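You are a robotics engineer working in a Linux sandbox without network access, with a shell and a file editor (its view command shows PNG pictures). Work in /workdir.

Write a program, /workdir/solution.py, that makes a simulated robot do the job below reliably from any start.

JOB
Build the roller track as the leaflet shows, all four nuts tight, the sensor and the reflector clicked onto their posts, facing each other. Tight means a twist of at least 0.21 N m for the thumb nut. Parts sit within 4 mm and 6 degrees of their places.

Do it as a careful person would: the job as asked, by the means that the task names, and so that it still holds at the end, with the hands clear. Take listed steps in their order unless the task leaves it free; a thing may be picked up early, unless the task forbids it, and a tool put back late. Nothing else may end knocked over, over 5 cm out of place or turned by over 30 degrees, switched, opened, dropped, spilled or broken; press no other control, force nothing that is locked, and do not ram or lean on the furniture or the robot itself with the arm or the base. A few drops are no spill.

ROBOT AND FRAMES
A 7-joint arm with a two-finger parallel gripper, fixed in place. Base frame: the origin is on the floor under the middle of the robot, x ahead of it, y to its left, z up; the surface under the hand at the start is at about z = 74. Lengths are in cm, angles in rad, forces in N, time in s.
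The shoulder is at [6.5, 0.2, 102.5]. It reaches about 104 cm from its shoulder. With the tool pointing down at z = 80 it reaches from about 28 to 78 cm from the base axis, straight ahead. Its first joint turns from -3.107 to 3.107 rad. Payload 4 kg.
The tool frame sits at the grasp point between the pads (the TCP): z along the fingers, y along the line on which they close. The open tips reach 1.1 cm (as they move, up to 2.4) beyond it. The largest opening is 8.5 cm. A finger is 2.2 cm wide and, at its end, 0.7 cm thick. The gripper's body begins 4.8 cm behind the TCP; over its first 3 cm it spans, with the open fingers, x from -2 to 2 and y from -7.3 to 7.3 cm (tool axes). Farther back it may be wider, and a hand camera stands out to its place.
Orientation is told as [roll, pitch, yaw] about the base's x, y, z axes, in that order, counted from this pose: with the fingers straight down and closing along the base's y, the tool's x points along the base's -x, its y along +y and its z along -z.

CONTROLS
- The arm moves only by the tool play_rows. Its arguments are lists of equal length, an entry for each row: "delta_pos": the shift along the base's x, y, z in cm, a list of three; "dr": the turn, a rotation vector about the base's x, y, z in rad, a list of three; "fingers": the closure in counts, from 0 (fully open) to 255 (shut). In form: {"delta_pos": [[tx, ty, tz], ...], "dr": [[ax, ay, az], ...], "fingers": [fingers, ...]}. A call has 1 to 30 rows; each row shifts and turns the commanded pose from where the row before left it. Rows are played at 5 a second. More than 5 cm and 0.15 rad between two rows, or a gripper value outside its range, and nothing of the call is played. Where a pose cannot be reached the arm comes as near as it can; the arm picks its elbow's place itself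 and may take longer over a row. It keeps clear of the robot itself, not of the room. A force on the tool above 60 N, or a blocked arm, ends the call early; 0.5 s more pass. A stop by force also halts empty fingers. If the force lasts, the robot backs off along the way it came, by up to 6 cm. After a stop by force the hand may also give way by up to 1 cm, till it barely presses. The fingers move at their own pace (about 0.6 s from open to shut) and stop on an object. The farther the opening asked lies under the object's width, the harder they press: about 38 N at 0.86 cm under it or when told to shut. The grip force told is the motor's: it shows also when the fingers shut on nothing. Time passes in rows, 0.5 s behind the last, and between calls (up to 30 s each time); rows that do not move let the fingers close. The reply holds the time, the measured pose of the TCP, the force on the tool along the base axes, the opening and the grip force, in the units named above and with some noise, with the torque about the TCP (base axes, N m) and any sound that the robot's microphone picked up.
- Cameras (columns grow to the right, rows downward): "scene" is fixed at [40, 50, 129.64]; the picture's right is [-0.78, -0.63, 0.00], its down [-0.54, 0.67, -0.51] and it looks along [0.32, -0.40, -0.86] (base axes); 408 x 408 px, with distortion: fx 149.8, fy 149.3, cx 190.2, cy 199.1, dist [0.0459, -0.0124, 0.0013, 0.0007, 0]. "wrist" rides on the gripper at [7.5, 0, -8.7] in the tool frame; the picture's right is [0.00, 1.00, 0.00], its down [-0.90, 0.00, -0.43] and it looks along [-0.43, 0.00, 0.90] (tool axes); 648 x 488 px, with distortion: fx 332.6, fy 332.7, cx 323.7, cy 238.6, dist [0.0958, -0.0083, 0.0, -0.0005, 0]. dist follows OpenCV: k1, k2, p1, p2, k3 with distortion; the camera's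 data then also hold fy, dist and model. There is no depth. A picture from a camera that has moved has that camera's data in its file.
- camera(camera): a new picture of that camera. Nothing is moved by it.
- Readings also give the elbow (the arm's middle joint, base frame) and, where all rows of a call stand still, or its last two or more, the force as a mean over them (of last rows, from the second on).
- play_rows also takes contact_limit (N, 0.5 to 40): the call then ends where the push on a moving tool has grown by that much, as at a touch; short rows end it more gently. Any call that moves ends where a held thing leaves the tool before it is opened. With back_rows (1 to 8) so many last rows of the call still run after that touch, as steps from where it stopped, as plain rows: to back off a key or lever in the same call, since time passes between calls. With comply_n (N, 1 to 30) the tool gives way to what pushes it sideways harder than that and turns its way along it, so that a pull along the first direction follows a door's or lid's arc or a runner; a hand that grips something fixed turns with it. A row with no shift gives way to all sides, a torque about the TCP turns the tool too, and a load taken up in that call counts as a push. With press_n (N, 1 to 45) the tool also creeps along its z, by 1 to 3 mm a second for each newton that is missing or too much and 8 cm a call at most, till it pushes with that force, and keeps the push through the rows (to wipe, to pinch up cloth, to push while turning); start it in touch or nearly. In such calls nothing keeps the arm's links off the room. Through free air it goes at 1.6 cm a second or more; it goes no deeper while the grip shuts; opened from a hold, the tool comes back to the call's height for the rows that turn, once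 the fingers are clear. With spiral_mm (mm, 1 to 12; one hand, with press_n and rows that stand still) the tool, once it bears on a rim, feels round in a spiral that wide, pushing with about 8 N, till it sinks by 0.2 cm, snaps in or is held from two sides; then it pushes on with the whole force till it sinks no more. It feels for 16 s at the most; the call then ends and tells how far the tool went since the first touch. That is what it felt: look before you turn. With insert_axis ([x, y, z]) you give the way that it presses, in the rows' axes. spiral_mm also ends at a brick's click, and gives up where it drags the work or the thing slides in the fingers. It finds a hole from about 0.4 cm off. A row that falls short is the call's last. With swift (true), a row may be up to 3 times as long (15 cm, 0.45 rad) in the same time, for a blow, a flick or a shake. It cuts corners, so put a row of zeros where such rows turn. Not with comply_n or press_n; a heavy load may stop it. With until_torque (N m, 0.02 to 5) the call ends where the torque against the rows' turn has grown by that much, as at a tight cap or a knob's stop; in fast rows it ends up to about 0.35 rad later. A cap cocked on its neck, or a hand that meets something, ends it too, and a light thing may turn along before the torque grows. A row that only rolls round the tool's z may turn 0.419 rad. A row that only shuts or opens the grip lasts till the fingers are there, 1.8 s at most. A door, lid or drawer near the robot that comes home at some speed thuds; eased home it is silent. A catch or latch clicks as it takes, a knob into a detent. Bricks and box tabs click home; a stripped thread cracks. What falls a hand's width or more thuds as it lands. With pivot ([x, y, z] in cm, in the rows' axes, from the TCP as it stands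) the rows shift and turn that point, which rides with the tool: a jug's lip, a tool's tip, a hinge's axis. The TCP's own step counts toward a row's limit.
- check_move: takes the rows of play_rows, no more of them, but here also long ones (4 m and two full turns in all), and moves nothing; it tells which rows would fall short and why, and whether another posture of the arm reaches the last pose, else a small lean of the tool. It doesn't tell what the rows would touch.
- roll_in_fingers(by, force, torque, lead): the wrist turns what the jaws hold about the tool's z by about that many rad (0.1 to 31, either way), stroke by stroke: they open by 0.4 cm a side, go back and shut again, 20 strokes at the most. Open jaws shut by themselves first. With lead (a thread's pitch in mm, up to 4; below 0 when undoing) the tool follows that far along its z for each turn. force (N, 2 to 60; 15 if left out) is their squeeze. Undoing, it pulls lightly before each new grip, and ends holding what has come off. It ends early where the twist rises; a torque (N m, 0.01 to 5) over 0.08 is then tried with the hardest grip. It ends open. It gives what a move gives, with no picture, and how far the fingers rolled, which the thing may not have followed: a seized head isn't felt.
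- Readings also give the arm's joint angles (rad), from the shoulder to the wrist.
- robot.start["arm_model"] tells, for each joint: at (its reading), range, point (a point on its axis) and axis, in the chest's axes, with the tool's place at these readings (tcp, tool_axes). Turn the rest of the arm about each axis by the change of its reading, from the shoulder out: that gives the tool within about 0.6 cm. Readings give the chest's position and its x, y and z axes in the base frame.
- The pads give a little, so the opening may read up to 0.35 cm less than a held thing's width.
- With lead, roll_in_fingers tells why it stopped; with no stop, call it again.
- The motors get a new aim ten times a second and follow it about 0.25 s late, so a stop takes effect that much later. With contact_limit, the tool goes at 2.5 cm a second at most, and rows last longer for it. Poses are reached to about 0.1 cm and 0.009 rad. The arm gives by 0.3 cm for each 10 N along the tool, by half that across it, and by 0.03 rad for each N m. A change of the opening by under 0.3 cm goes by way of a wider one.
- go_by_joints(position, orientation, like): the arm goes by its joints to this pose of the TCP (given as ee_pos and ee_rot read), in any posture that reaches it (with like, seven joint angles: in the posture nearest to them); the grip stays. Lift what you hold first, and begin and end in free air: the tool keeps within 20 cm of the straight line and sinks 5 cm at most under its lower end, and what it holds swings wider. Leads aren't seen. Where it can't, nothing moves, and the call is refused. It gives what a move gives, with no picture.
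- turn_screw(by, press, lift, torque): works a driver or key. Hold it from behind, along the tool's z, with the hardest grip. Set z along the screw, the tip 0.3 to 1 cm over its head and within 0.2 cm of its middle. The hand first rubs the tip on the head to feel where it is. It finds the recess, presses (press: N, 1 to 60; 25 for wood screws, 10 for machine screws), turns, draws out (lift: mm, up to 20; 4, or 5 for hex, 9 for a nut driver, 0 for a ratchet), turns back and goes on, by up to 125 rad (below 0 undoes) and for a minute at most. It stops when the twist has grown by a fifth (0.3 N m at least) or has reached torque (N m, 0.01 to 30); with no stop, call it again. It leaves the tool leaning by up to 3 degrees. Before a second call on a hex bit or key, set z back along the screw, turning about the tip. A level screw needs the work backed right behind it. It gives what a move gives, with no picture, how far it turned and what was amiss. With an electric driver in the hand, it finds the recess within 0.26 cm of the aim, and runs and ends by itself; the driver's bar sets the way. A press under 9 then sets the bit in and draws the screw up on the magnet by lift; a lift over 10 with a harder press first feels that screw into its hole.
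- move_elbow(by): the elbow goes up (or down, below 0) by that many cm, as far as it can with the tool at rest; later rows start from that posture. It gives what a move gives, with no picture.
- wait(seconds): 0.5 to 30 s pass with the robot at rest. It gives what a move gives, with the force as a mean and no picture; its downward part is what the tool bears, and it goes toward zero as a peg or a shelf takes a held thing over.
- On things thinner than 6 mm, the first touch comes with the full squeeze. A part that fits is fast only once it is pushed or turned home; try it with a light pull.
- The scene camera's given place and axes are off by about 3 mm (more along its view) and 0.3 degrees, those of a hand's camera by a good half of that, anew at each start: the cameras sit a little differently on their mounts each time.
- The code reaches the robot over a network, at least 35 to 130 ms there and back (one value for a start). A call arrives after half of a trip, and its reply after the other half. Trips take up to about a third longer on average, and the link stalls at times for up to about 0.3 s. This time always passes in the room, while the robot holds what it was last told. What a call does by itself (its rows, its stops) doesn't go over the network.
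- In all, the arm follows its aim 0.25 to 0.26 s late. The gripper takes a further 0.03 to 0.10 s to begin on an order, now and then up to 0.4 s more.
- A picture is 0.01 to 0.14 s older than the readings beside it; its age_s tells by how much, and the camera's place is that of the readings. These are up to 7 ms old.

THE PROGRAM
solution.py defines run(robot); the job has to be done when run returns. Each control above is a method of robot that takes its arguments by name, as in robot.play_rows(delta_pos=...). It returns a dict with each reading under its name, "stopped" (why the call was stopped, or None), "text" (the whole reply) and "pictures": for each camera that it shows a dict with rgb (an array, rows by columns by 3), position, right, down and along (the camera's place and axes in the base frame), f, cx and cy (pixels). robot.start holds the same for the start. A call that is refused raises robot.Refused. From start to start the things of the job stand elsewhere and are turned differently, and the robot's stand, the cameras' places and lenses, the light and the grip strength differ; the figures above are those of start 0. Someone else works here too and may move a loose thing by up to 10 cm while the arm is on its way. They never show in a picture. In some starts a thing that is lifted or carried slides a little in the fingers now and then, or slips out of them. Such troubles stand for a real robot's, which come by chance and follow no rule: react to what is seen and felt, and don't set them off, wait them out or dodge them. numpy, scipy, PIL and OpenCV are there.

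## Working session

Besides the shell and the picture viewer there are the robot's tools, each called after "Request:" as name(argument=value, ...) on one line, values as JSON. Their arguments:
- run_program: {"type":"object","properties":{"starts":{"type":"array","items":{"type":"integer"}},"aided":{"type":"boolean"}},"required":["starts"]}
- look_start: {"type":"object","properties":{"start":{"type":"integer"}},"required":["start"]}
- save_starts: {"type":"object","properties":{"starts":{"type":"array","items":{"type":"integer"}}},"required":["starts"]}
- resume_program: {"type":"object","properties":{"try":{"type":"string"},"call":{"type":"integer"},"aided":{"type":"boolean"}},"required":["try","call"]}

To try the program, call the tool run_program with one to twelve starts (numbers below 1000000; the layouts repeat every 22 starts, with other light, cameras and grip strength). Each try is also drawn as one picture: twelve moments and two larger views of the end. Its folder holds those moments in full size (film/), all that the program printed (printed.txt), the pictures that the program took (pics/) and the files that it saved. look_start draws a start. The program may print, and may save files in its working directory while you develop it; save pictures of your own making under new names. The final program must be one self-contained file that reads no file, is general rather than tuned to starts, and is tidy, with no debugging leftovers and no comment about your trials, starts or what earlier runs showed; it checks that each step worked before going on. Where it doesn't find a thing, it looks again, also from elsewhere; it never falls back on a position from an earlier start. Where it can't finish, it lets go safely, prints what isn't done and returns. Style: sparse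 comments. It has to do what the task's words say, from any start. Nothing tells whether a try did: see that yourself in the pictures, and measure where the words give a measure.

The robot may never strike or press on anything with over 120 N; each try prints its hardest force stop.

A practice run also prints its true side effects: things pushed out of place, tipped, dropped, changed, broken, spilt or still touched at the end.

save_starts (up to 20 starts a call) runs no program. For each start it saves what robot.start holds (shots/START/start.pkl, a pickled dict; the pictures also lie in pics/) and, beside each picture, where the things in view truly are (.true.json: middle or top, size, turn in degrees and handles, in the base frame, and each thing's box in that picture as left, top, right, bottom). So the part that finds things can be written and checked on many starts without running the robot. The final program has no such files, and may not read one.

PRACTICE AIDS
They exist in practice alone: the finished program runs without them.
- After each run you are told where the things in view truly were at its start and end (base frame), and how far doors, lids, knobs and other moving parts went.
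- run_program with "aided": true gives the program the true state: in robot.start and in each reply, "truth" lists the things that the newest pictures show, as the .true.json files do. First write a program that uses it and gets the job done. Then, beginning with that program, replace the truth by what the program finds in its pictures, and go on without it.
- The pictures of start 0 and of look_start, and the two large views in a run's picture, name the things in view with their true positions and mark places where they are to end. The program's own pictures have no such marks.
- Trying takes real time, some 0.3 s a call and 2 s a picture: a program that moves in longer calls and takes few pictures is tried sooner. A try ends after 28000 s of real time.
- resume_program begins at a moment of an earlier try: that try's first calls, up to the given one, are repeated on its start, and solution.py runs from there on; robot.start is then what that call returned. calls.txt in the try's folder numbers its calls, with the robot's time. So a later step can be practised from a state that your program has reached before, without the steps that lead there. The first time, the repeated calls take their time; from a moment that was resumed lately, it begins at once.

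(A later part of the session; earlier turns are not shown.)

```bash
cd /workdir && cat src/a_geometry.py src/b_parts.py
```

```text
"""Builds the roller track of the leaflet. Lengths in cm, angles in rad; poses are 4x4 matrices."""
import contextlib
import functools
import itertools
from collections import namedtuple

import cv2
import numpy as np
from numpy import pi
from numpy.linalg import inv, norm
from scipy.spatial import ConvexHull, KDTree
from scipy.spatial.transform import Rotation

PALE, DARK, BLUE, YELLOW, RED, GREEN, BENCH = range(7)
X, Y, Z = np.eye(3)


# ---------------------------------------------------------------- geometry

def shift(x=0, y=0, z=0):
    pose = np.eye(4)
    pose[:3, 3] = x, y, z
    return pose


def turn(x=0, y=0, z=0):
    pose = np.eye(4)
    pose[:3, :3] = cv2.Rodrigues(np.array([x, y, z], float))[0]
    return pose


def nudge(step):
    return shift(*step[:3]) @ turn(*step[3:])


def apply(pose, points):
    return points @ pose[:3, :3].T + pose[:3, 3]


def rotation_vector(pose):
    return Rotation.from_matrix(pose[:3, :3]).as_rotvec()


def angle_between(start, end):
    return norm(rotation_vector(end @ inv(start)))


def heading(vector):
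    return np.arctan2(vector[1], vector[0])


def wrap(angle):
    return (angle + pi) % (2 * pi) - pi


def ramp(value, low, high):
    return np.clip((value - low) / (high - low), 0, 1)


def leans(pose):
    return abs(pose[2, 0]) > 0.03


def both_ways(*values):
    return (0, *values, *(-value for value in values))


class Solid:
    """A box, or a round rod if an axis is given. A mark is only drawn on a face."""

    def __init__(self, colour, centre, size, axis=None, mark=False):
        self.colour, self.mark, self.round = colour, mark, axis is not None
        self.centre, self.half = np.array(centre, float), np.array(size, float) / 2
        u, v, w = np.roll(np.eye(3), -1 - (axis if self.round else int(np.argmin(size))), axis=0)
        sides = 4 if not self.round else 24 if self.half @ u > 0.5 else 12
        angles = 2 * pi / sides * np.arange(sides)[:, None]
        normals = np.cos(angles) * u + np.sin(angles) * v
        ring = normals + np.roll(normals, 1, axis=0)
        ring = self.half * (ring / norm(ring[0]) * 1.005 if self.round else ring)
        low, high = self.centre + ring - self.half * w, self.centre + ring + self.half * w
        self.corners = np.vstack([low, high])
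        self.normals = np.vstack([normals, -w, w])
        self.levels = (self.corners @ self.normals.T).max(axis=0)
        self.edges = []
        for i in range(sides):
            j = (i + 1) % sides
            self.edges += [(low[i], low[j], normals[i], -w, False), (high[i], high[j], normals[i], w, False)]
            if not mark:
                self.edges.append((low[i], high[i], normals[i - 1], normals[i], self.round))

    def contains(self, points):
        return (points @ self.normals.T < self.levels).all(axis=1)


class Shape:
    """A rigid thing made of solids; the first one gives its main colour.

    rest: height of its origin on the bench; spread: how far off a rough pose may be;
    guesses: poses near a rough one that are easily mistaken for it; symmetry: how many turns leave it the same.
    """

    def __init__(self, name, solids, rest, spread=(0.6, 0.6, 0.03, 0, 0, 0.04), guesses=(shift(),), symmetry=2):
        self.name, self.solids, self.colour = name, solids, solids[0].colour
        self.rest, self.spread, self.guesses, self.symmetry = rest, spread, guesses, symmetry
        self.bulk = [solid for solid in solids if not solid.mark]
        self.corners = np.vstack([solid.corners for solid in self.bulk])
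        self.normals = np.vstack([solid.normals for solid in self.bulk])
        self.levels = np.concatenate([solid.levels for solid in self.bulk])
        self.first_face = np.cumsum([0] + [len(solid.levels) for solid in self.bulk[:-1]])
        rows = []
        for index, solid in enumerate(solids):
            for a, b, n1, n2, smooth in solid.edges:
                way = n1 if solid.mark else n1 + n2
                group = 4 * index + np.argmax([1.01 * way[0], -1.01 * way[0], way[1], -way[1]])
                count = max(1, int(norm(b - a) / 0.4))
                points = a + (b - a) * ((np.arange(count) + 0.5) / count)[:, None]
                for other in self.bulk:
                    if other is not solid and not solid.mark:
                        for side in (n1 + n2, n1 - n2, n2 - n1):
                            points = points[~other.contains(points + 0.02 * side)]
                traits = np.r_[(b - a) / norm(b - a), n1, n2, smooth, solid.mark, solid.colour, group]
                rows += [np.r_[point, traits] for point in points]
        self.edges = np.array(rows)

    def hides(self, points, eye):
        rays = (eye - points) @ self.normals.T + 1e-9
        reach = (self.levels - 0.03 - points @ self.normals.T) / rays
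        enter = np.maximum.reduceat(np.where(rays < 0, reach, 0), self.first_face, axis=1)
        leave = np.minimum.reduceat(np.where(rays > 0, reach, 1), self.first_face, axis=1)
        return (leave > np.maximum(enter, 0)).any(axis=1)

    def outline(self, eye):
        """Edge points seen from the eye: point, tangent, outward way, colour, whether on the silhouette, group."""
        points, tangent, n1, n2 = self.edges[:, :12].reshape(-1, 4, 3).transpose(1, 0, 2)
        smooth, mark = self.edges[:, 12:14].T > 0
        sight = eye - points
        sight /= norm(sight, axis=1)[:, None]
        c1, c2 = (sight * n1).sum(axis=1), (sight * n2).sum(axis=1)
        rim = (c1 > 0) != (c2 > 0)
        shown = np.where(mark, c2 > 0.2, rim | (~smooth & (np.minimum(c1, c2) > 0.15)))
        shown &= norm(np.cross(sight, tangent), axis=1) > 0.2
        shown[shown] = ~self.hides(points[shown], eye)
        outward = np.where(mark[:, None], n1, n1 + n2)
        colour, group = self.edges[:, 14:].T.astype(int)
        return [a[shown] for a in (points, tangent, outward, colour, rim | mark, group)]

    def guesses_at(self, pose, bench):
        return shift(*pose[:2, 3], bench + self.rest) @ turn(z=heading(pose[:, 0])) @ self.guesses

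    def leeway(self, pose):
        """The spread at this pose: a thing that leans has no known height."""
        return self.spread + leans(pose) * np.array([0, 0, 0.2, 0, 0.03, 0])

    def distance(self, points):
        """Roughly how far outside the shape each point lies."""
        return np.min([(abs(points - solid.centre) - solid.half).max(axis=-1) for solid in self.bulk], axis=0)


class Thing:
    def __init__(self, shape, pose, quality=1.0):
        self.shape, self.pose, self.quality = shape, pose, quality

    @property
    def place(self):
        return self.pose[:3, 3]

    def distance(self, points):
        return self.shape.distance(apply(inv(self.pose), points))


def merit(thing):
    """The quality of a fit, less what a leaning pose gains by its freedom alone."""
    return thing.quality - 0.06 * leans(thing.pose)


# ---------------------------------------------------------------- the kit

# Sizes are a little under true where edges are rounded.
# Frame axes: x towards the end stop, y towards the yellow post, z up from the bench.
SLOTS = -13.9 + 5.0 * np.arange(6)
BRAKE_SLOT = 4
STOP_SLOT = 14.4
STUDS = (-11.4, 8.6)
POST_X, POST_Y, POST_TOP = 0.6, 12.4, 6.78
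BAR_Y, BAR_TOP, STUD_TOP = 9.0, 5.35, 8.9


def frame_shape():
    solids = []
    cuts = np.r_[-16.4, np.add.outer(SLOTS, (-0.55, 0.55)).ravel(), STOP_SLOT - 0.5, STOP_SLOT + 0.5, 16.4]
    for side, colour in ((1, YELLOW), (-1, RED)):
        y = side * BAR_Y
        solids.append(Solid(BLUE, (0, y, 2.17), (32.8, 2.6, 4.34)))
        solids += [Solid(BLUE, ((a + b) / 2, y, BAR_TOP - 0.6), (b - a, 2.6, 1.2)) for a, b in cuts.reshape(-1, 2)]
        solids += [Solid(PALE, (x, y, 7), (0.58, 0.58, 3.7), 2) for x in STUDS]
        solids.append(Solid(colour, (POST_X, side * POST_Y, POST_TOP - 2.1), (1.6, 1.6, 4.2)))
        solids.append(Solid(PALE, (POST_X, side * POST_Y, 7.2), (0.8, 0.8, 1.2)))
        solids.append(Solid(PALE, (side * 12 - 1.4, 0, 1.07), (3, 15.6, 2.14)))
    guesses = [turn(z=yaw) @ shift(x) for yaw in (0, pi) for x in both_ways(2.5, 5, 7.5)]
    return Shape('frame', solids, 0, guesses=guesses)


def roller_shape(name, colour):
    solids = [Solid(colour, (0, 0, 0), (15, 2.5, 2.5), 0), Solid(PALE, (0, 0, 0), (18.2, 0.8, 0.8), 0)]
    guesses = [shift(z=-0.55)] + [shift(z=0.6) @ turn(y=lean) for lean in both_ways(0.12)]  # on the bench or the rack
    return Shape(name, solids, 1.8, (0.8, 0.5, 0.03, 0, 0, 0.04), guesses)


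FRAME = frame_shape()
STEEL = roller_shape('steel roller', PALE)
BRAKE = roller_shape('brake roller', DARK)
ROLLERS = (STEEL, BRAKE)
QUARTER_TURNS = [turn(z=k * pi / 2) for k in range(4)]
STOP = Shape('end stop', [Solid(YELLOW, (0, 0, 0), (14.94, 1.74, 5.44)),
                          Solid(YELLOW, (0, 0, -1.55), (18.4, 0.6, 2.4))], 2.75, (1.2, 0.7, 0.03, 0, 0, 0.04))
RAIL = Shape('guide rail', [Solid(PALE, (0, 0, 0), (29, 2.4, 2.2)),
                            Solid(DARK, (-10, 0, 0), (0.8, 0.8, 2.2), 2, mark=True),
                            Solid(DARK, (10, 0, 0), (0.8, 0.8, 2.2), 2, mark=True)], 1.1)
NUT = Shape('thumb nut', [Solid(DARK, (0, 0, 0.17), (2.68, 2.68, 1.1), 2),
                          Solid(DARK, (0, 0, -0.6), (1.8, 1.8, 0.55), 2),
                          Solid(YELLOW, (0, 0, 0.78), (1.6, 1.6, 0.18), 2),
                          Solid(DARK, (0, 0, 0), (0.65, 0.65, 1.74), 2, mark=True)],
            0.87, (0.5, 0.5, 0.03, 0, 0, 0), symmetry=24)
SENSOR = Shape('light sensor', [Solid(YELLOW, (0, 0, 0), (2.96, 2.15, 4.15)),
                                Solid(PALE, (0, 1.4, 0.9), (0.7, 0.8, 0.7), 1),
                                Solid(DARK, (0, -1.1, 0.6), (2.3, 0.02, 2.3), mark=True),
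                                Solid(GREEN, (0.7, 0.15, 2.12), (0.4, 0.4, 0.1), 2, mark=True)],
               2.1, (0.5, 0.5, 0.03, 0, 0, 0.25), QUARTER_TURNS, symmetry=1)
REFLECTOR = Shape('reflector', [Solid(RED, (0, 0, 0), (3.53, 1.73, 4.14)),
                                Solid(PALE, (0, 0.9, 0.5), (3.15, 0.02, 2.6), mark=True)],
                  2.1, (0.5, 0.5, 0.03, 0, 0, 0.25), QUARTER_TURNS, symmetry=1)
OPTICS = (SENSOR, REFLECTOR)
SMALL_PARTS = (NUT, *OPTICS)
LEAFLET = Shape('leaflet', [Solid(PALE, (0, 0.2, 14.85), (42, 0.4, 29.7))], 0.5, (2, 1, 1, 0, 0.04, 0.07))
STAND_STEPS = list(itertools.pairwise(np.r_[0, 0.5, 1, np.arange(1.5, 15.1, 1.5)]))
STAND = Shape('leaflet stand', [Solid(PALE, (0, 0, 0), (42, 19, 0.5))]
              + [Solid(DARK, (0, (a + b) / 2 - 9.5, 0.35 * a + 0.52 * b), (42, b - a, 0.7 * a + 1.04 * b))
                 for a, b in STAND_STEPS], 0.5)
RACK = Shape('roller rack', [Solid(YELLOW, (x, 0, 1.3), (1.4, 31.6, 2.6)) for x in (-5, 5)], 0)
RACK_SEATS = 5.5 * (np.arange(6) - 2.5)
SNAG = Shape('something felt', [Solid(DARK, (0, 0, 0), (1.4, 1.4, 0.2))], 0)
LEAFLET_LEAN = -pi / 6
GOOD_FIT, POOR_FIT, NO_FIT = 0.36, 0.22, 0.15
TIGHT, PITCH = 0.21, 1.0  # N m, mm
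RELEASE = 0.8  # how far the fingers open to let go

# pose: in frame axes; entry: how far over its place the part first meets the frame.
Place = namedtuple('Place', 'name shape pose entry')
ACROSS = turn(z=pi / 2)
PLACES = (
    [Place(f'roller {k + 1}', BRAKE if k == BRAKE_SLOT else STEEL, shift(x, 0, 4.75) @ ACROSS, 1.85)
     for k, x in enumerate(SLOTS)]
    + [Place('end stop', STOP, shift(STOP_SLOT, 0, 5.7) @ ACROSS, 2.4)]
    + [Place(f'rail {k + 1}', RAIL, shift(np.mean(STUDS), y, 6.45), 3.55) for k, y in enumerate((BAR_Y, -BAR_Y))]
    + [Place(f'nut {k + 1}', NUT, shift(x, y, 8.42), 1.35)
       for k, (y, x) in enumerate(itertools.product((BAR_Y, -BAR_Y), STUDS))]
    + [Place('reflector', REFLECTOR, shift(POST_X, -POST_Y, 8.9), 1.0),
       Place('sensor', SENSOR, shift(POST_X, POST_Y, 8.9), 1.0)])
```

```bash
cd /workdir && cat src/c_vision.py
```

```text
# ---------------------------------------------------------------- pictures

def finger_reach(width):
    """How far the finger tips stand beyond the TCP at this opening."""
    return np.sqrt(5.715 ** 2 - (width / 2 - 0.5) ** 2) - 3.27


def gripper_pieces(width):
    """Corner points of the convex pieces of the gripper, in tool axes."""
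    y, z = width / 2, finger_reach(width)
    outlines = ((1.1, ((y, z), (y + 0.75, z), (y + 0.75, z - 3.8), (y, z - 3.8))),
                (1.1, ((y + 0.5, z - 0.9), (y + 1.1, z - 1.3), (y + 1.7, z - 3.8), (y + 0.5, z - 3.8))),
                (1.9, ((y + 0.15, z - 4), (y + 1.5, z - 3.8), (y + 3.1, z - 4.7), (6.9, -7.5), (0.7, -8))),
                (3.7, ((0, -6.6), (4.3, -6.6), (4.3, -13), (0, -13))))
    return [np.array([(x, side * a, b) for x in (-half, half) for a, b in outline])
            for side in (-1, 1) for half, outline in outlines]


def camera_pose(data):
    u, _, v = np.linalg.svd(np.c_[data['right'], data['down'], data['along']])
    pose = shift(*data['position'])
    pose[:3, :3] = u @ v
    return pose


class Lens:
    """What holds for all pictures of the hand camera: its place on the tool, the error of that, and the bench's hue."""

    def __init__(self, on_tool):
        self.on_tool, self.mount = on_tool, np.eye(4)
        self.margin = 31
        self.bench_hue = None


Edges = namedtuple('Edges', 'pixels normal colour rim group mirroring jacobian')
Edges.__doc__ = 'mirroring: for how many pixels inward the surface may show the colours round about.'


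class Picture:
    def __init__(self, data, lens, width):
        self.lens, self.told_pose = lens, camera_pose(data)
        self.tool = self.told_pose @ inv(lens.on_tool)
        self.focal = np.array([data['f'], data.get('fy', data['f'])])
        self.middle = np.array([data['cx'], data['cy']])
        self.distortion = data.get('dist', np.zeros(5))
        self.rgb = cv2.GaussianBlur(np.asarray(data['rgb'], np.float32), (0, 0), 0.7)
        self.size = np.array(self.rgb.shape[1::-1])
        self.free = self.unmasked([apply(self.tool, piece) for piece in gripper_pieces(width)], lens.margin)
        self.tints = self.classify()

    @property
    def pose(self):
        return self.told_pose @ self.lens.mount

    def classify(self):
        """Share of each colour class in each pixel, judged against the bench."""
        logs = np.log(self.rgb + 6)
        red, blue, light = logs[..., 0] - logs[..., 1], logs[..., 2] - logs[..., 1], logs.mean(axis=2)
        if self.lens.bench_hue is None:
            warm = self.free & (red - blue > 0.25) & (blue > -0.6) & (red < 0.5)
            self.lens.bench_hue = np.median(red[warm]), np.median(blue[warm])
        red, blue = red - self.lens.bench_hue[0], blue - self.lens.bench_hue[1]
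        bench = self.free & (np.hypot(red, blue) < 0.08)
        light = light - np.percentile(light[bench if bench.mean() > 0.02 else self.free], 60)
        cool = (blue - red) / 2
        grey = ramp(cool, 0.08, 0.15) * ramp(cool, 0.36, 0.29)
        tints = (grey * ramp(light, -0.8, -0.3),
                 ramp(cool, 0.04, 0.14) * ramp(cool, 0.42, 0.34) * ramp(light, -0.1, -0.5),
                 ramp(cool, 0.28, 0.35) * ramp(blue, 0.1, 0.2),
                 ramp(blue, -0.15, -0.45) * ramp(abs(red + 0.05), 0.45, 0.3),
                 ramp(red, 0.15, 0.4),
                 ramp(red, -0.25, -0.45) * ramp(blue, 0.15, 0),
                 ramp(np.hypot(red, blue), 0.18, 0.1) * ramp(light, -1.3, -0.9))
        return (255 * np.array(tints)).astype(np.uint8)

    def project(self, points):
        q = apply(inv(self.pose), points)
        x, y = np.moveaxis(np.clip(q[..., :2] / np.maximum(q[..., 2:], 0.05), -1.6, 1.6), -1, 0)
        k1, k2, p1, p2, k3 = self.distortion
        r = x * x + y * y
        gain = 1 + r * (k1 + r * (k2 + r * k3))
        bent = x * gain + 2 * p1 * x * y + p2 * (r + 2 * x * x), y * gain + p1 * (r + 2 * y * y) + 2 * p2 * x * y
        return np.stack(bent, axis=-1) * self.focal + self.middle

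    def unmasked(self, pieces, margin):
        """The pixels that none of these convex pieces covers."""
        mask = np.zeros(self.size[::-1], np.uint8)
        for corners in pieces:
            pairs = np.array(list(itertools.combinations(corners[::1 + len(corners) // 20], 2)))
            dense = np.concatenate([pairs[:, 0] + s * (pairs[:, 1] - pairs[:, 0]) for s in (0, 0.3, 0.7, 1)])
            cv2.fillConvexPoly(mask, cv2.convexHull(np.int32(self.project(dense).round())), 1)
        mask[[0, -1]] = mask[:, [0, -1]] = 1
        return cv2.dilate(mask, np.ones((margin, margin), np.uint8)) == 0

    def indices(self, pixels):
        return np.moveaxis(np.clip(pixels + 0.5, 0, self.size - 1).astype(int), -1, 0)[::-1]

    def at(self, image, pixels):
        return image[(..., *self.indices(pixels))]

    def edge_samples(self, shape, pose, others):
        """Where the shape's edges fall, and how they move with its pose and with the camera's mount."""
        camera = self.pose
        eye = camera[:3, 3]
        outline = shape.outline(apply(inv(pose), eye))
        points = apply(pose, outline[0])
        pixels = self.project(points)
        keep = self.at(self.free, pixels)
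        for other in others:
            back = inv(other.pose)
            keep[keep] = ~other.shape.hides(apply(back, points[keep]), apply(back, eye))
        points, pixels, local, tangent, outward, colour, rim, group = (a[keep] for a in (points, pixels, *outline))
        slopes = np.stack([(self.project(points + 0.01 * axis) - pixels) / 0.01 for axis in pose[:3, :3].T], axis=2)
        normal = np.einsum('nij,nj->ni', slopes, tangent)[:, ::-1] * (1, -1)
        normal /= norm(normal, axis=1)[:, None]
        normal *= np.where(np.einsum('ni,nij,nj->n', normal, slopes, outward) < 0, -1, 1)[:, None]
        pull = np.einsum('ni,nij->nj', normal, slopes)
        push = -pull @ pose[:3, :3].T @ camera[:3, :3]
        jacobian = np.c_[pull, np.cross(local, pull), push, np.cross(apply(inv(camera), points), push)]
        mirroring = (shape is STEEL) * (group < 4) * 0.5 * norm(pull, axis=1)
        return Edges(pixels, normal, colour, rim, group, mirroring, jacobian)

    def edge_scores(self, edges, span):
        """Along each normal, in half pixels: how well an edge there suits the colour, and its exact offset."""
        offsets = np.arange(-2 * span - 6, 2 * span + 7) / 2
        spots = (edges.pixels[:, None] + offsets[:, None] * edges.normal[:, None]).astype(np.float32)
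        rgb = cv2.remap(self.rgb, spots, None, cv2.INTER_CUBIC, borderMode=cv2.BORDER_REPLICATE)
        slope = norm(rgb[:, 7:-3] - rgb[:, 3:-7], axis=2)
        before, slope, after = slope[:, :-2], slope[:, 1:-1], slope[:, 2:]
        peak = (slope > before) & (slope >= after) & self.at(self.free, spots[:, 6:-6])
        exact = offsets[6:-6] + 0.25 * (before - after) / np.minimum(before - 2 * slope + after, -1e-3)
        tint, deep = (self.tints[(edges.colour[:, None], *self.indices(some))] / 255
                      for some in (spots, spots - (edges.mirroring[:, None] * edges.normal)[:, None]))
        inner = np.max([tint[:, :-12], tint[:, 3:-9], deep[:, 3:-9]], axis=0)
        outer = np.minimum(tint[:, 12:], tint[:, 9:-3])
        suits = np.where(edges.rim[:, None], (0.25 + 0.75 * inner) * (1 - 0.6 * outer), 0.1 + 0.25 * (inner + outer))
        contrast = ramp((slope - 3) / (rgb[:, 6:-6].mean(axis=2) + 30), 0, 0.2)
        return peak * contrast * suits, exact


def fit(shape, pose, pictures, spread, others=(), mount_spread=(0,) * 6):
    """Moves the shape, within the spread along and about its own axes, until its edges lie on the pictures'."""
    spread = np.r_[spread, mount_spread]
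    rng = np.random.default_rng(0)
    moved = np.zeros(12)
    for search in (1, 0.25, 0, 0):
        samples = [picture.edge_samples(shape, pose, others) for picture in pictures]
        edges = Edges(*map(np.concatenate, zip(*samples)))
        if len(edges.pixels) < 12:
            return Thing(shape, pose, 0.0)
        jacobian = edges.jacobian * spread
        span = int(np.clip(2 * search * np.percentile(norm(jacobian, axis=1), 95), 3, 45))
        scores, exact = map(np.vstack, zip(*[picture.edge_scores(sample, span)
                                             for picture, sample in zip(pictures, samples) if len(sample.pixels)]))
        step = coarse_step(scores, jacobian, moved, search, rng) if search else np.zeros(12)
        for width in (1.5, 1.0, 0.7, 0.7):
            misses = exact - (jacobian @ step)[:, None]
            weights = scores / (1 + (misses / width) ** 2) ** 2
            best = np.arange(len(scores)), weights.argmax(axis=1)
            weighted = jacobian.T * weights[best] * 0.5
            step += np.linalg.solve(weighted @ jacobian + np.eye(12), weighted @ misses[best] - moved - step)
        moved += step
        pose = pose @ nudge((step * spread)[:6])
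        pictures[0].lens.mount = pictures[0].lens.mount @ nudge((step * spread)[6:])
    found = (scores * ramp(abs(misses), 2, 1)).max(axis=1)
    weights = np.where(edges.rim, 1, 0.3) / np.sqrt(np.bincount(edges.group)[edges.group])
    return Thing(shape, pose, float(found @ weights / weights.sum()))


def coarse_step(scores, jacobian, moved, search, rng):
    """Cross-entropy search for the step that brings most edge points onto good edges."""
    chosen = slice(None, None, 1 + len(scores) // 500)
    scores, jacobian = scores[chosen].astype(np.float32), jacobian[chosen]
    middle, rows = scores.shape[1] // 2, np.arange(len(scores))
    steps = search * rng.standard_normal((500, 12))
    for share in (0.12, 0.08, 0.05, 0.03, 0.02):
        blur = max(2.0, share * middle)
        soft = cv2.GaussianBlur(scores, (2 * int(3 * blur) + 1, 1), blur, borderType=cv2.BORDER_CONSTANT)
        soft = np.minimum(soft * blur * 2.5, cv2.dilate(scores, np.ones((1, 2 * int(3 * blur) + 1))))
        columns = np.clip(middle + 0.5 + 2 * steps @ jacobian.T, 0, 2 * middle).astype(int)
        merit = soft[rows, columns].mean(axis=1) - 0.002 * ((steps + moved) ** 2).sum(axis=1)
        elite = steps[np.argsort(-merit)[:30]]
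        mixes = rng.integers(0, 30, (2, 270))
        steps = np.vstack([elite, elite[mixes[0] // 2] + 0.5 * rng.standard_normal((270, 1)) * (
            elite[mixes[1]] - elite[mixes[0]]) + 0.3 * elite.std(axis=0) * rng.standard_normal((270, 12))])
        sweeps = np.linspace(-2, 2, 41)[:, None, None] * search * np.eye(12)[:6]
        steps = np.vstack([steps, (elite[0] + sweeps).reshape(-1, 12)])
    return elite[0]


class Tabletop:
    """The bench top: its height and, once seen, its outline and its bare spots."""

    def __init__(self, height):
        self.height, self.sides, self.bare = height, np.array([[0.0, 0.0, -999.0]]), None

    def grid(self, centre, radius, cell, over=0.0):
        steps = np.arange(-radius, radius + cell, cell)
        return np.stack(np.broadcast_arrays(centre[0] + steps, centre[1] + steps[:, None], self.height + over), axis=2)

    def depth(self, points):
        """How far inside the outline the points lie."""
        return -(points[..., :2] @ self.sides[:, :2].T + self.sides[:, 2]).max(axis=-1)

    def trace(self, pictures, known):
        grid = self.grid((0, 0), 130, 1)
        (bare,), _ = top_view(pictures, known, (BENCH,), grid)
        mask = cv2.morphologyEx(np.uint8(bare > 0.6), cv2.MORPH_OPEN, np.ones((3, 3)))
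        _, patches, sizes, _ = cv2.connectedComponentsWithStats(mask)
        self.sides = ConvexHull(grid[patches == 1 + sizes[1:, cv2.CC_STAT_AREA].argmax(), :2]).equations

    def note_bare(self, pictures, known):
        """Keeps the points, 1 cm apart, at which there is only bench under the known things."""
        grid = self.grid((0, 0), 90, 1)
        (bare,), seen = top_view(pictures, known, (BENCH,), grid)
        self.bare = grid[(self.depth(grid) > 2) & (cv2.blur(np.float32(bare + ~seen), (5, 5)) > 0.75)]


def top_view(pictures, known, colours, grid):
    """The share of each colour at the grid's points, averaged over the pictures that show them."""
    covers = [apply(thing.pose, solid.corners) for thing in known for solid in thing.shape.bulk]
    total, views = np.zeros(1), 0
    for picture in pictures:
        pixels = picture.project(grid)
        seen = picture.at(picture.free & picture.unmasked(covers, 3), pixels)
        total = total + seen * picture.at(np.array([cv2.blur(picture.tints[c], (3, 3)) for c in colours]), pixels)
        views = views + seen
    return np.float32(total / np.maximum(views, 1) / 255), views > 0


def candidates(shape, pictures, known, table, centre, radius):
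    """Poses at which the shape's footprint best matches its colour, with bench round about."""
    cell = 0.5
    grid = table.grid(centre, radius, cell, shape.rest + shape.solids[0].centre[2])
    (colour, bare), seen = top_view(pictures, known, (shape.colour, BENCH), grid)
    seen &= table.depth(grid) > -0.3
    if shape is NUT:
        colour = seen * (1 - bare + colour) / 2
    reach = int(norm(shape.corners[:, :2], axis=1).max() / cell) + 8
    offsets = np.arange(-reach, reach + 1) * cell
    plane = np.stack(np.broadcast_arrays(offsets, offsets[:, None], 0), axis=2)
    footprint = [solid for solid in shape.bulk if solid.colour == shape.colour][:None if shape is FRAME else 1]

    def mean(image, weights):
        return cv2.filter2D(np.float32(image), -1, weights / weights.sum(), borderType=cv2.BORDER_CONSTANT)

    best, best_yaw = np.zeros((2, *seen.shape))
    for yaw in np.linspace(0, pi, 1 if shape is NUT else 3 * reach // 2, endpoint=False):
        local = apply(turn(z=-yaw), plane)
        outside = np.min([(abs(local - s.centre) - s.half)[..., :2].max(axis=2) for s in footprint], axis=0)
        inner, ring = ramp(outside, 0.1, -0.4), ramp(outside, 0.3, 0.8) * ramp(outside, 1.8, 1.3)
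        around = ramp(outside, 0.8, 1.3) * ramp(outside, 3.5, 3)
        response = mean(colour, inner) - mean(np.where(seen, colour, 0.4), ring)
        response *= ramp(mean(np.where(seen, bare, 0.6), around), 0.1, 0.45)
        best_yaw[response > best] = yaw
        best = np.maximum(best, response)
    best[~seen | (norm(grid[..., :2], axis=2) > 108)] = 0
    while best.max() > 0.2:
        peak = np.unravel_index(best.argmax(), best.shape)
        pose = shift(*grid[peak]) @ turn(z=best_yaw[peak])
        yield pose
        half = abs(shape.corners).max(axis=0)
        best[(abs(apply(inv(pose), grid))[..., :2] < (0.8 * half[0] + 1, half[1] + 1)).all(axis=2)] = 0


def refit(shape, poses, pictures, others, slack=1.0):
    """The best fit of a resting thing near one of these poses."""
    best = max((fit(shape, pose, pictures, slack * shape.leeway(pose), others) for pose in poses), key=merit)
    if best.quality > 0.2:
        best = max(best, fit(shape, best.pose, pictures, slack * shape.leeway(best.pose), others), key=merit)
    return best


def check_height(roller, picture, others, bench):
    """A roller on the rack looks much like one on the bench further along the line of sight: tries both."""
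    sight = roller.place - picture.pose[:3, 3]
    guesses = [shift(*sight[:2] * (guess[2, 3] - roller.place[2]) / sight[2]) @ guess
               for guess in roller.shape.guesses_at(roller.pose, bench)]
    other = refit(roller.shape, guesses, [picture], others, slack=0.6)
    return other if merit(other) > merit(roller) + 0.08 else roller


def detect(shape, count, pictures, known, table, centre, radius):
    found = []
    for pose in itertools.islice(candidates(shape, pictures, known, table, centre, radius), count + 4):
        thing = refit(shape, shape.guesses_at(pose, table.height), pictures, known)
        apart = all(other.distance(thing.place) > 0.5 for other in found + list(known))
        if thing.quality > GOOD_FIT and apart and table.depth(thing.place) > -0.3:
            found.append(thing)
    return sorted(found, key=merit, reverse=True)[:count]


def detect_stand(pictures, known, table, centre):
    """The stand on which the leaflet leans, in a list that is empty if it isn't seen."""
    for foot in itertools.islice(candidates(STAND, pictures, known, table, centre, 65), 6):
        foot[2, 3] = table.height + STAND.rest
        if foot[:2, 1] @ (foot[:2, 3] - centre[:2]) < 0:
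            foot = foot @ turn(z=pi)
        leaflet = refit(LEAFLET, [foot @ shift(y=-9.5) @ turn(x=LEAFLET_LEAN)], pictures, known)
        if leaflet.quality > 0.6:
            return [Thing(STAND, leaflet.pose @ turn(x=-LEAFLET_LEAN) @ shift(y=9.5))]
    return []


def detect_rack(pictures, known, table):
    """The rack, found from the rollers that lie level on it, in a list that is empty if there are none."""
    racked = [thing for thing in known if thing.shape in ROLLERS and thing.place[2] > table.height + 2]
    level = [thing for thing in racked if not leans(thing.pose)]
    if not level:
        return []
    middle = min(level, key=lambda thing: sum(abs(apply(inv(thing.pose), other.place)[0]) for other in level))
    base = shift(*middle.place[:2], table.height) @ turn(z=heading(middle.pose[:, 0]))
    combs = np.array([[(x, y, 1.2) for y in np.arange(-15.5, 16, 0.5)] for x in (-5, 5)])

    def doubt(pose):
        (bare,), _ = top_view(pictures, known, (BENCH,), apply(pose, combs))
        return bare.mean() + sum(abs(apply(inv(pose), thing.place)[1]) > 15 for thing in racked)

    return [Thing(RACK, min((base @ shift(y=seat) for seat in RACK_SEATS), key=doubt))]


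def facing(thing, picture):
    """1 if the window of the sensor or reflector is where its pose puts it, -1 if opposite, 0 if neither side shows."""
    window = next(solid for solid in thing.shape.solids if solid.mark)
    patch = window.centre + 0.6 * window.half * list(itertools.product(np.linspace(-1, 1, 7), [0], (-1, 0, 1)))
    for side, pose in ((1, thing.pose), (-1, thing.pose @ turn(z=pi))):
        eye = apply(inv(pose), picture.pose[:3, 3]) - window.centre
        pixels = picture.project(apply(pose, patch))
        pixels = pixels[picture.at(picture.free, pixels)]
        if eye[1] * np.sign(window.centre[1]) > 0.25 * norm(eye) and len(pixels) > 8:
            plain = picture.at(picture.tints[thing.shape.colour], pixels).mean() > 128
            return -side if plain else side
    return 0
```

```bash
cd /workdir && cat src/d_arm.py src/e_planner.py
```

```text
# ---------------------------------------------------------------- the arm

SHOULDER = np.array([6.0, 0.0, 102.48])
UPPER_ARM, FOREARM, HAND = 42.08, 31.43, 30.95
STRETCH = 72.8
DOWN = turn(x=pi)


class Mishap(Exception):
    """A step did not go as planned, and may be tried again."""


class Impasse(Exception):
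    """The job cannot be finished."""


def posed(position, rotation):
    """Stacks of poses from positions and a scipy rotation."""
    poses = np.tile(np.eye(4), (len(position), 1, 1))
    poses[:, :3, 3], poses[:, :3, :3] = position, rotation.as_matrix()
    return poses


def wrists(poses):
    """The wrist centres seen from the shoulder, and the least and most radius that is easy at their heights."""
    wrist = poses[:, :3, 3] - HAND * poses[:, :3, 2] - SHOULDER
    squares = np.array([26, FOREARM, STRETCH])[:, None] ** 2 - (wrist[:, 2] - np.array([0, 41.6, 0])[:, None]) ** 2
    folded, upright, stretched = np.sqrt(np.maximum(squares, 0))
    return wrist, np.maximum(folded, 5 + upright), stretched


def spare_reach(poses):
    wrist, _, most = wrists(poses)
    return most - norm(wrist[:, :2], axis=1)


def joints(poses):
    """Joint angles with the elbow up."""
    wrist = wrists(poses)[0]
    swing = np.arctan2(wrist[:, 1], wrist[:, 0])
    cosine = ((wrist ** 2).sum(axis=1) - UPPER_ARM ** 2 - FOREARM ** 2) / (2 * UPPER_ARM * FOREARM)
    elbow = np.arccos(np.clip(cosine, -1, 1))
    lift = np.arctan2(norm(wrist[:, :2], axis=1), wrist[:, 2])
    lift -= np.arctan2(FOREARM * np.sin(elbow), UPPER_ARM + FOREARM * np.cos(elbow))
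    hand = Rotation.from_euler('YZ', np.c_[-lift - elbow, -swing]).as_matrix() @ poses[:, :3, :3] * (-1, -1, 1)
    return np.c_[swing, lift, 0 * lift, elbow, -np.arctan2(hand[:, 1, 2], hand[:, 0, 2]),
                 np.arccos(np.clip(hand[:, 2, 2], -1, 1)), -np.arctan2(hand[:, 2, 1], -hand[:, 2, 0])]


def strain(poses):
    """How awkward each tool pose is for the arm; infinite where it is out of reach."""
    wrist, least, most = wrists(poses)
    radius, angles = norm(wrist[:, :2], axis=1), abs(joints(poses))
    within = (least < radius) & (radius < most)
    within &= (angles[:, 4:] < (1.5, 1.95, 2.75)).all(axis=1) & (angles[:, 5] > 0.25)
    return np.where(within, ramp(radius - most, -2, 0) + ramp(angles[:, 6], 2, 2.75) + 0.05 * angles[:, 6], np.inf)


def pulled_into_reach(poses):
    wrist, least, most = wrists(poses)
    radius = norm(wrist[:, :2], axis=1)
    poses = poses.copy()
    poses[:, :2, 3] += wrist[:, :2] * (np.clip(radius, least + 0.01, most - 0.01) / radius - 1)[:, None]
    return poses


def leaned_into_reach(pose, pivot):
    """The tool pose, leaned about the pivot as far as the arm is too short for it."""
    axis = np.cross(pivot - SHOULDER, Z)
    lean = max(-spare_reach(pose[None])[0], 0) / HAND
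    return shift(*pivot) @ turn(*lean * axis / norm(axis)) @ shift(*-pivot) @ pose


def polar(pose):
    """Azimuth, radius, height, lean (two numbers) and spin of a tool pose."""
    offset = pose[:3, 3] - SHOULDER
    local = turn(z=-heading(offset)) @ pose
    lean = np.cross(-Z, local[:3, 2])
    lean *= np.arccos(np.clip(-local[2, 2], -1, 1)) / max(norm(lean), 1e-9)
    last_joint = joints(pose[None])[0, 6]
    spin = last_joint + wrap(heading((turn(*-lean) @ local)[:, 0]) - last_joint)
    return np.array([heading(offset), norm(offset[:2]), pose[2, 3], lean[0], lean[1], spin])


def from_polar(azimuth, radius, height, lean_x=0, lean_y=0, spin=0):
    return shift(*SHOULDER[:2], height) @ turn(z=azimuth) @ shift(radius) @ turn(lean_x, lean_y) @ turn(z=spin) @ DOWN


def view_over(point, aside):
    """A tool pose from which the camera sees the bench round the point."""
    azimuth, radius = polar(shift(*point))[:2]
    return from_polar(azimuth + aside / radius, radius, point[2] + 22, 0, -0.44 * ramp(radius, 35, 55))


def between(start, end, shares):
    spins = Rotation.from_rotvec(np.outer(shares, rotation_vector(end @ inv(start))))
    return posed(start[:3, 3] + np.outer(shares, (end - start)[:3, 3]), spins * Rotation.from_matrix(start[:3, :3]))


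def line(start, end, step):
    """Poses on the straight way, at most a step apart."""
    count = int(max(norm((end - start)[:3, 3]), angle_between(start, end) / 0.03) / step) + 1
    return between(start, end, np.arange(1, count + 1) / count)


def finger_counts(width):
    return int(np.clip(round(30 * (8.5 - width)), 0, 255))


class Arm:
    def __init__(self, robot):
        self.robot, self.fingers, self.sounds = robot, 0, ''
        self.note(robot.start)

    def note(self, reply):
        self.reply, self.width = reply, reply['grip_width']
        self.sounds += str(reply.get('heard') or '')
        self.tool = posed([reply['ee_pos']], Rotation.from_euler('xyz', reply['ee_rot']))[0] @ turn(y=pi)
        return reply

    def play(self, poses, **options):
        """One row for each pose, counted from the measured pose. Returns why it was stopped, or None."""
        path = np.concatenate([[self.tool], poses])
        shifts = np.diff(path[:, :3, 3], axis=0)
        turns = Rotation.from_matrix(path[1:, :3, :3] @ path[:-1, :3, :3].transpose(0, 2, 1)).as_rotvec()
        for k in range(0, len(shifts), 30):
            rows = shifts[k:k + 30].tolist()
            self.note(self.robot.play_rows(delta_pos=rows, dr=turns[k:k + 30].tolist(),
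                                           fingers=[self.fingers] * len(rows), **options))
            if self.reply['stopped']:
                break
        return self.reply['stopped']

    def follow(self, poses, step=4.5, **options):
        return self.play(np.concatenate([line(a, b, step) for a, b in zip([self.tool, *poses], poses)]), **options)

    def move(self, goal, step=4.5, **options):
        return self.follow([goal], step, **options)

    def feel(self, goal, force=4.0, step=0.2):
        """Goes slowly towards the goal; tells whether it touched something."""
        return bool(self.move(goal, step, contact_limit=force))

    def settle(self, goal, points=np.zeros((1, 3)), tolerance=0.07):
        """Corrects the pose until these points, in tool axes, are where the goal puts them."""
        for share in (1, 1, 0.6, 0.5, 0.5, 0.4, 0.4, 0.4):
            miss = (apply(self.tool, points) - apply(goal, points)) * (1, 1, 0.5)
            if norm(miss, axis=1).max() < tolerance and angle_between(self.tool, goal) < 0.012:
                return
            self.move(between(self.tool, goal, [share])[0], 2)

    def rise(self, height, step=4.5):
        self.follow(pulled_into_reach(line(self.tool, shift(z=height) @ self.tool, step)), 4.9)

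    def open_to(self, width):
        self.fingers = finger_counts(width)
        self.play([self.tool])

    def wind_to(self, angle):
        """Turns the tool about its axis until the last joint reads about this angle."""
        way = self.reply['joint angles'][6] - angle
        self.play([self.tool @ turn(z=part) for part in np.linspace(0, way, int(abs(way) / 0.14) + 2)[1:]])

    def has_reached(self, goal):
        return norm((self.tool - goal)[:3, 3]) < 1.5 and angle_between(self.tool, goal) < 0.1

    def take_posture(self):
        """Brings the arm into its elbow-up posture."""
        azimuth = polar(self.tool)[0]
        for radius, height, aside in ((52, 112, 0), (56, 114, -0.5), (56, 114, 0.5), (45, 104, 0), (60, 122, 0)):
            goal = from_polar(azimuth + aside, radius, height, 0, -0.38)
            angles = Rotation.from_matrix((goal @ turn(y=pi))[:3, :3]).as_euler('xyz')
            try:
                return self.note(self.robot.go_by_joints(position=goal[:3, 3].tolist(), orientation=angles.tolist(),
                                                         like=joints(goal[None])[0].tolist()))
            except self.robot.Refused:
                continue
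        raise Mishap('the arm cannot take its working posture')

    def mind_elbow(self):
        if abs(self.reply['joint angles'][2]) > 0.9:
            self.note(self.robot.move_elbow(by=20))


# ---------------------------------------------------------------- planning

Grasp = namedtuple('Grasp', 'cost pick hold width opening')
Grasp.__doc__ = 'pick and hold: the tool in the axes of the part as it lies, and as it is set down.'


def filled(corners, count):
    """Points on all lines between these corners."""
    pairs = np.array(list(itertools.combinations(corners, 2)))
    return np.concatenate([pairs[:, 0] + s * (pairs[:, 1] - pairs[:, 0]) for s in np.linspace(0, 1, count)])


@functools.lru_cache(None)
def hand_points(opening):
    """Points on the finger ends, and on the rest of the hand with its camera, in tool axes."""
    pieces = gripper_pieces(opening)
    camera = np.array(list(itertools.product((3, 10), (-4, 4), (-7.5, -12))))
    wrist = np.array(list(itertools.product((-4.6, 4.6), (-4.6, 4.6), (-13, -31))))
    ends, rest = pieces[0:2] + pieces[4:6], pieces[2:4] + pieces[6:8] + [camera, wrist]
    return tuple(np.unique(np.concatenate([filled(p, 5) for p in part]).round(2), axis=0) for part in (ends, rest))


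def tip_corners(width):
    return np.array(list(itertools.product((-1.1, 1.1), (-width / 2 - 0.7, width / 2 + 0.7), [finger_reach(width)])))


def spread_over(poses, points):
    return points @ poses[:, :3, :3].transpose(0, 2, 1) + poses[:, None, :3, 3]


class Relief:
    """The heights of the known things, as a map of the bench."""
    CELL, SIZE = 0.2, 1200

    def __init__(self, things, bench):
        self.bench = bench
        heights = np.full((self.SIZE, self.SIZE), bench - 0.5, np.float32)
        hulls = [apply(thing.pose, solid.corners) for thing in things for solid in thing.shape.bulk]
        for corners in sorted(hulls, key=lambda corners: corners[:, 2].max()):
            cv2.fillConvexPoly(heights, cv2.convexHull(self.cells(corners)), corners[:, 2].max())
        self.widened = {0: heights}

    def cells(self, points):
        return np.clip(points[..., :2] / self.CELL + (self.SIZE + 1) / 2, 0, self.SIZE - 1).astype(np.int32)

    def clearance(self, points, margin):
        """How far the lowest of the points (last but one axis) stays over the things, widened by the margin."""
        if margin not in self.widened:
            size = 2 * round(margin / self.CELL) + 1
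            disc = cv2.getStructuringElement(cv2.MORPH_ELLIPSE, (size, size))
            self.widened[margin] = cv2.dilate(self.widened[0], disc)
        cells = self.cells(points)
        return (points[..., 2] - self.widened[margin][cells[..., 1], cells[..., 0]]).min(axis=-1)


def hand_cost(poses, width, opening, relief):
    """How awkward and how tight each pose is for a hand that grips or lets go there."""
    cost = strain(poses)
    within = np.isfinite(cost)
    gap = spread_over(poses[within], tip_corners(width))[..., 2].min(axis=1) - relief.bench
    cost[within] += np.where(gap < 0.05, np.inf, 2 * ramp(gap, 0.35, 0))
    ends, rest = hand_points(round(opening, 1))
    ends = ends + (finger_reach(width) - finger_reach(opening)) * Z
    for points, over, penalties in ((ends, 0.2, (np.inf, 3, 1, 0.3)), (rest, 0.5, (np.inf, np.inf, 2, 1))):
        within = np.isfinite(cost)
        points = spread_over(poses[within], points)
        for margin, penalty in zip((0, 0.2, 0.6, 1.2), penalties):
            cost[within] += np.where(relief.clearance(points, margin) < over, penalty, 0)
    return cost


def grasp_family(shape, final):
    """Height of the grip on the part, depths of the tips past it, offsets along it, yaws, most pitch, most roll.

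    A final grasp is fit to mount the part; the others only serve to lay it elsewhere.
    """
    if shape in ROLLERS:
        if final:
            return 0, (0.95, 0.7), both_ways(1, 2, 3.5), (0, pi), 0.6, 0.5
        return 0, (0.95, 0.7, 0.45, 0.25, 0, -0.3), both_ways(2, 4, 6), (0, pi), 1, 0.5
    if shape is STOP:
        return 1.7, (0.9,), both_ways(1, 2, 3.5), (0, pi), 0.5 if final else 0.8, 0 if final else 0.2
    if shape is RAIL:
        if final:
            return 0.3, (0.6, 0.3), (2.5, 3.5, 4.5), (0, pi), 0.5, 0
        return 0.3, (0.6, 0.3), both_ways(2, 4, 6, 8), (0, pi), 0.8, 0.4
    if shape is NUT:
        return 0.2, (0.65, 0.35, 0.1), (0,), np.arange(24) * pi / 12, 0.1 if final else 1, 0
    if final:
        return 0.9, (0.9,), (0,), (pi / 2, -pi / 2), 0.5, 0
    return 0.9, (0.9,), (0,), (pi / 2, -pi / 2, 0, pi), 0.8, 0.3


def grasps(thing, final, relief):
    """The ways to pick the thing up, the best first."""
    shape = thing.shape
    height, depths, offsets, yaws, most_pitch, most_roll = grasp_family(shape, final)
    pitches = [p for p in both_ways(0.03, 0.06, 0.1, 0.15, 0.22, *np.arange(3, 11) / 10) if abs(p) <= most_pitch]
    rolls = [r for r in both_ways(0.1, 0.2, 0.3, 0.4, 0.5) if abs(r) <= most_roll]
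    depth, offset, roll, pitch = np.array(list(itertools.product(depths, offsets, rolls, pitches))).T
    base = 4 * abs(pitch) + 0.4 * (abs(offset) - min(np.abs(offsets))) + 4 * (depths[0] - depth)
    base += abs(roll) * (4 if shape in ROLLERS else 15)
    if shape in ROLLERS:
        base[depth * np.cos(pitch) + 1.1 * abs(np.sin(pitch)) < 0.25 + 0.4 * (depth < 0.2)] = np.inf
    own = Relief([thing], 0)
    found = {}
    for yaw in yaws:
        across = apply(turn(z=-yaw), shape.corners)[:, 1]
        width = 2.8 if shape is NUT else round(np.ptp(across), 1)
        grip = np.c_[offset, 0 * offset + (across.min() + across.max()) / 2, 0 * offset + height]
        inward = DOWN @ posed(np.outer(depth - finger_reach(width), Z), Rotation.identity())
        picks, holds = (turn(z=yaw) @ posed(grip, Rotation.from_euler('XY', np.c_[angle, pitch])) @ inward
                        for angle in (roll, 0 * roll))
        poses = thing.pose @ picks
        lowest = spread_over(poses, tip_corners(width))[..., 2].min(axis=1)
        rough = np.where(lowest > relief.bench + 0.05, base + strain(poses), np.inf)
        order = np.argsort(rough)[:min(np.isfinite(rough).sum(), 400)]
        order = order[own.clearance(spread_over(poses[order], hand_points(width)[1]), 0) > 0.2]
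        for slack, penalty in ((1.5, 0), (0.9, 0.8)) + (() if final else ((0.45, 4),)):
            cost = base[order] + penalty + hand_cost(poses[order], width, width + slack, relief)
            for price, k in zip(cost, order):
                kind = round(4 * yaw * shape.symmetry / (2 * pi)) % 4, depth[k], offset[k], pitch[k]
                if price < (found[kind].cost if kind in found else np.inf):
                    found[kind] = Grasp(price, picks[k], holds[k], width, width + slack)
    return sorted(found.values(), key=lambda grasp: grasp.cost)[:200]


def alike(shape, goal):
    """The poses in which a part sits just as it does in this one."""
    return [goal @ turn(z=2 * pi * k / shape.symmetry) for k in range(shape.symmetry)]


def seatings(shape, goal):
    """The poses in which a part can be mounted; a rail has the play to go on a little tilted."""
    tilts = both_ways(0.035, 0.065) if shape is RAIL else [0]
    return [pose @ turn(x=tilt) for tilt in tilts for pose in alike(shape, goal)]


def best_transfer(options, goals, relief, reserve=0):
    """The cheapest (cost, grasp, goal) with which the hand can also let go at a goal, or None."""
    found = []
    for width in {grasp.width for grasp in options}:
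        some = [grasp for grasp in options if grasp.width == width]
        holds, base = np.array([grasp.hold for grasp in some]), np.array([grasp.cost for grasp in some])
        for goal in goals:
            cost = base + hand_cost(goal @ holds, width, width + RELEASE, relief) + 200 * abs(goal[2, 1])
            spare = spare_reach(goal @ holds)
            cost += np.where(spare < reserve, np.inf, 10 * ramp(spare, 1.5, 0))
            found.append((cost.min(), some[cost.argmin()], goal))
    return min((entry for entry in found if entry[0] < np.inf), key=lambda entry: entry[0], default=None)


def best_mounting(thing, goals, relief):
    """The same for mounting a thing. What is clicked on may tip in the fingers, which takes some reach to right."""
    return best_transfer(grasps(thing, True, relief), goals, relief, 2.5 if thing.shape in OPTICS else 0)


def route(start, goal, points, relief):
    """Poses that lead these points (tool axes) from start to goal, no higher than the things on the way ask."""
    a, b = polar(start), polar(goal)
    count = int(max(abs(b - a) * (0.25 * max(a[1], b[1]), 0.25, 0, 9, 9, 9))) + 2
    share = np.linspace(0, 1, count)[:, None]
    plans = []
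    for pull in (0, 6, 12):
        rows = a + share * (b - a)
        rows[:, 1] -= pull * np.sin(pi * share[:, 0]) * ramp(rows[:, 1], 45, 60)
        poses = pulled_into_reach(np.array([from_polar(*row) for row in rows]))
        floor = poses[:, 2, 3] + 1.5 - relief.clearance(spread_over(poses, points), 2.0)
        plans.append((max(floor.max(), min(a[2], b[2])), pull, poses))
    cruise, _, poses = min(plans, key=lambda plan: plan[0] + 0.2 * plan[1])
    poses[:, 2, 3] = np.maximum(np.linspace(a[2], b[2], count), cruise)
    legs = line(start, poses[0], 4), poses, poses[[-1, -1]], line(poses[-1], goal, 4)
    return pulled_into_reach(np.concatenate(legs))
```

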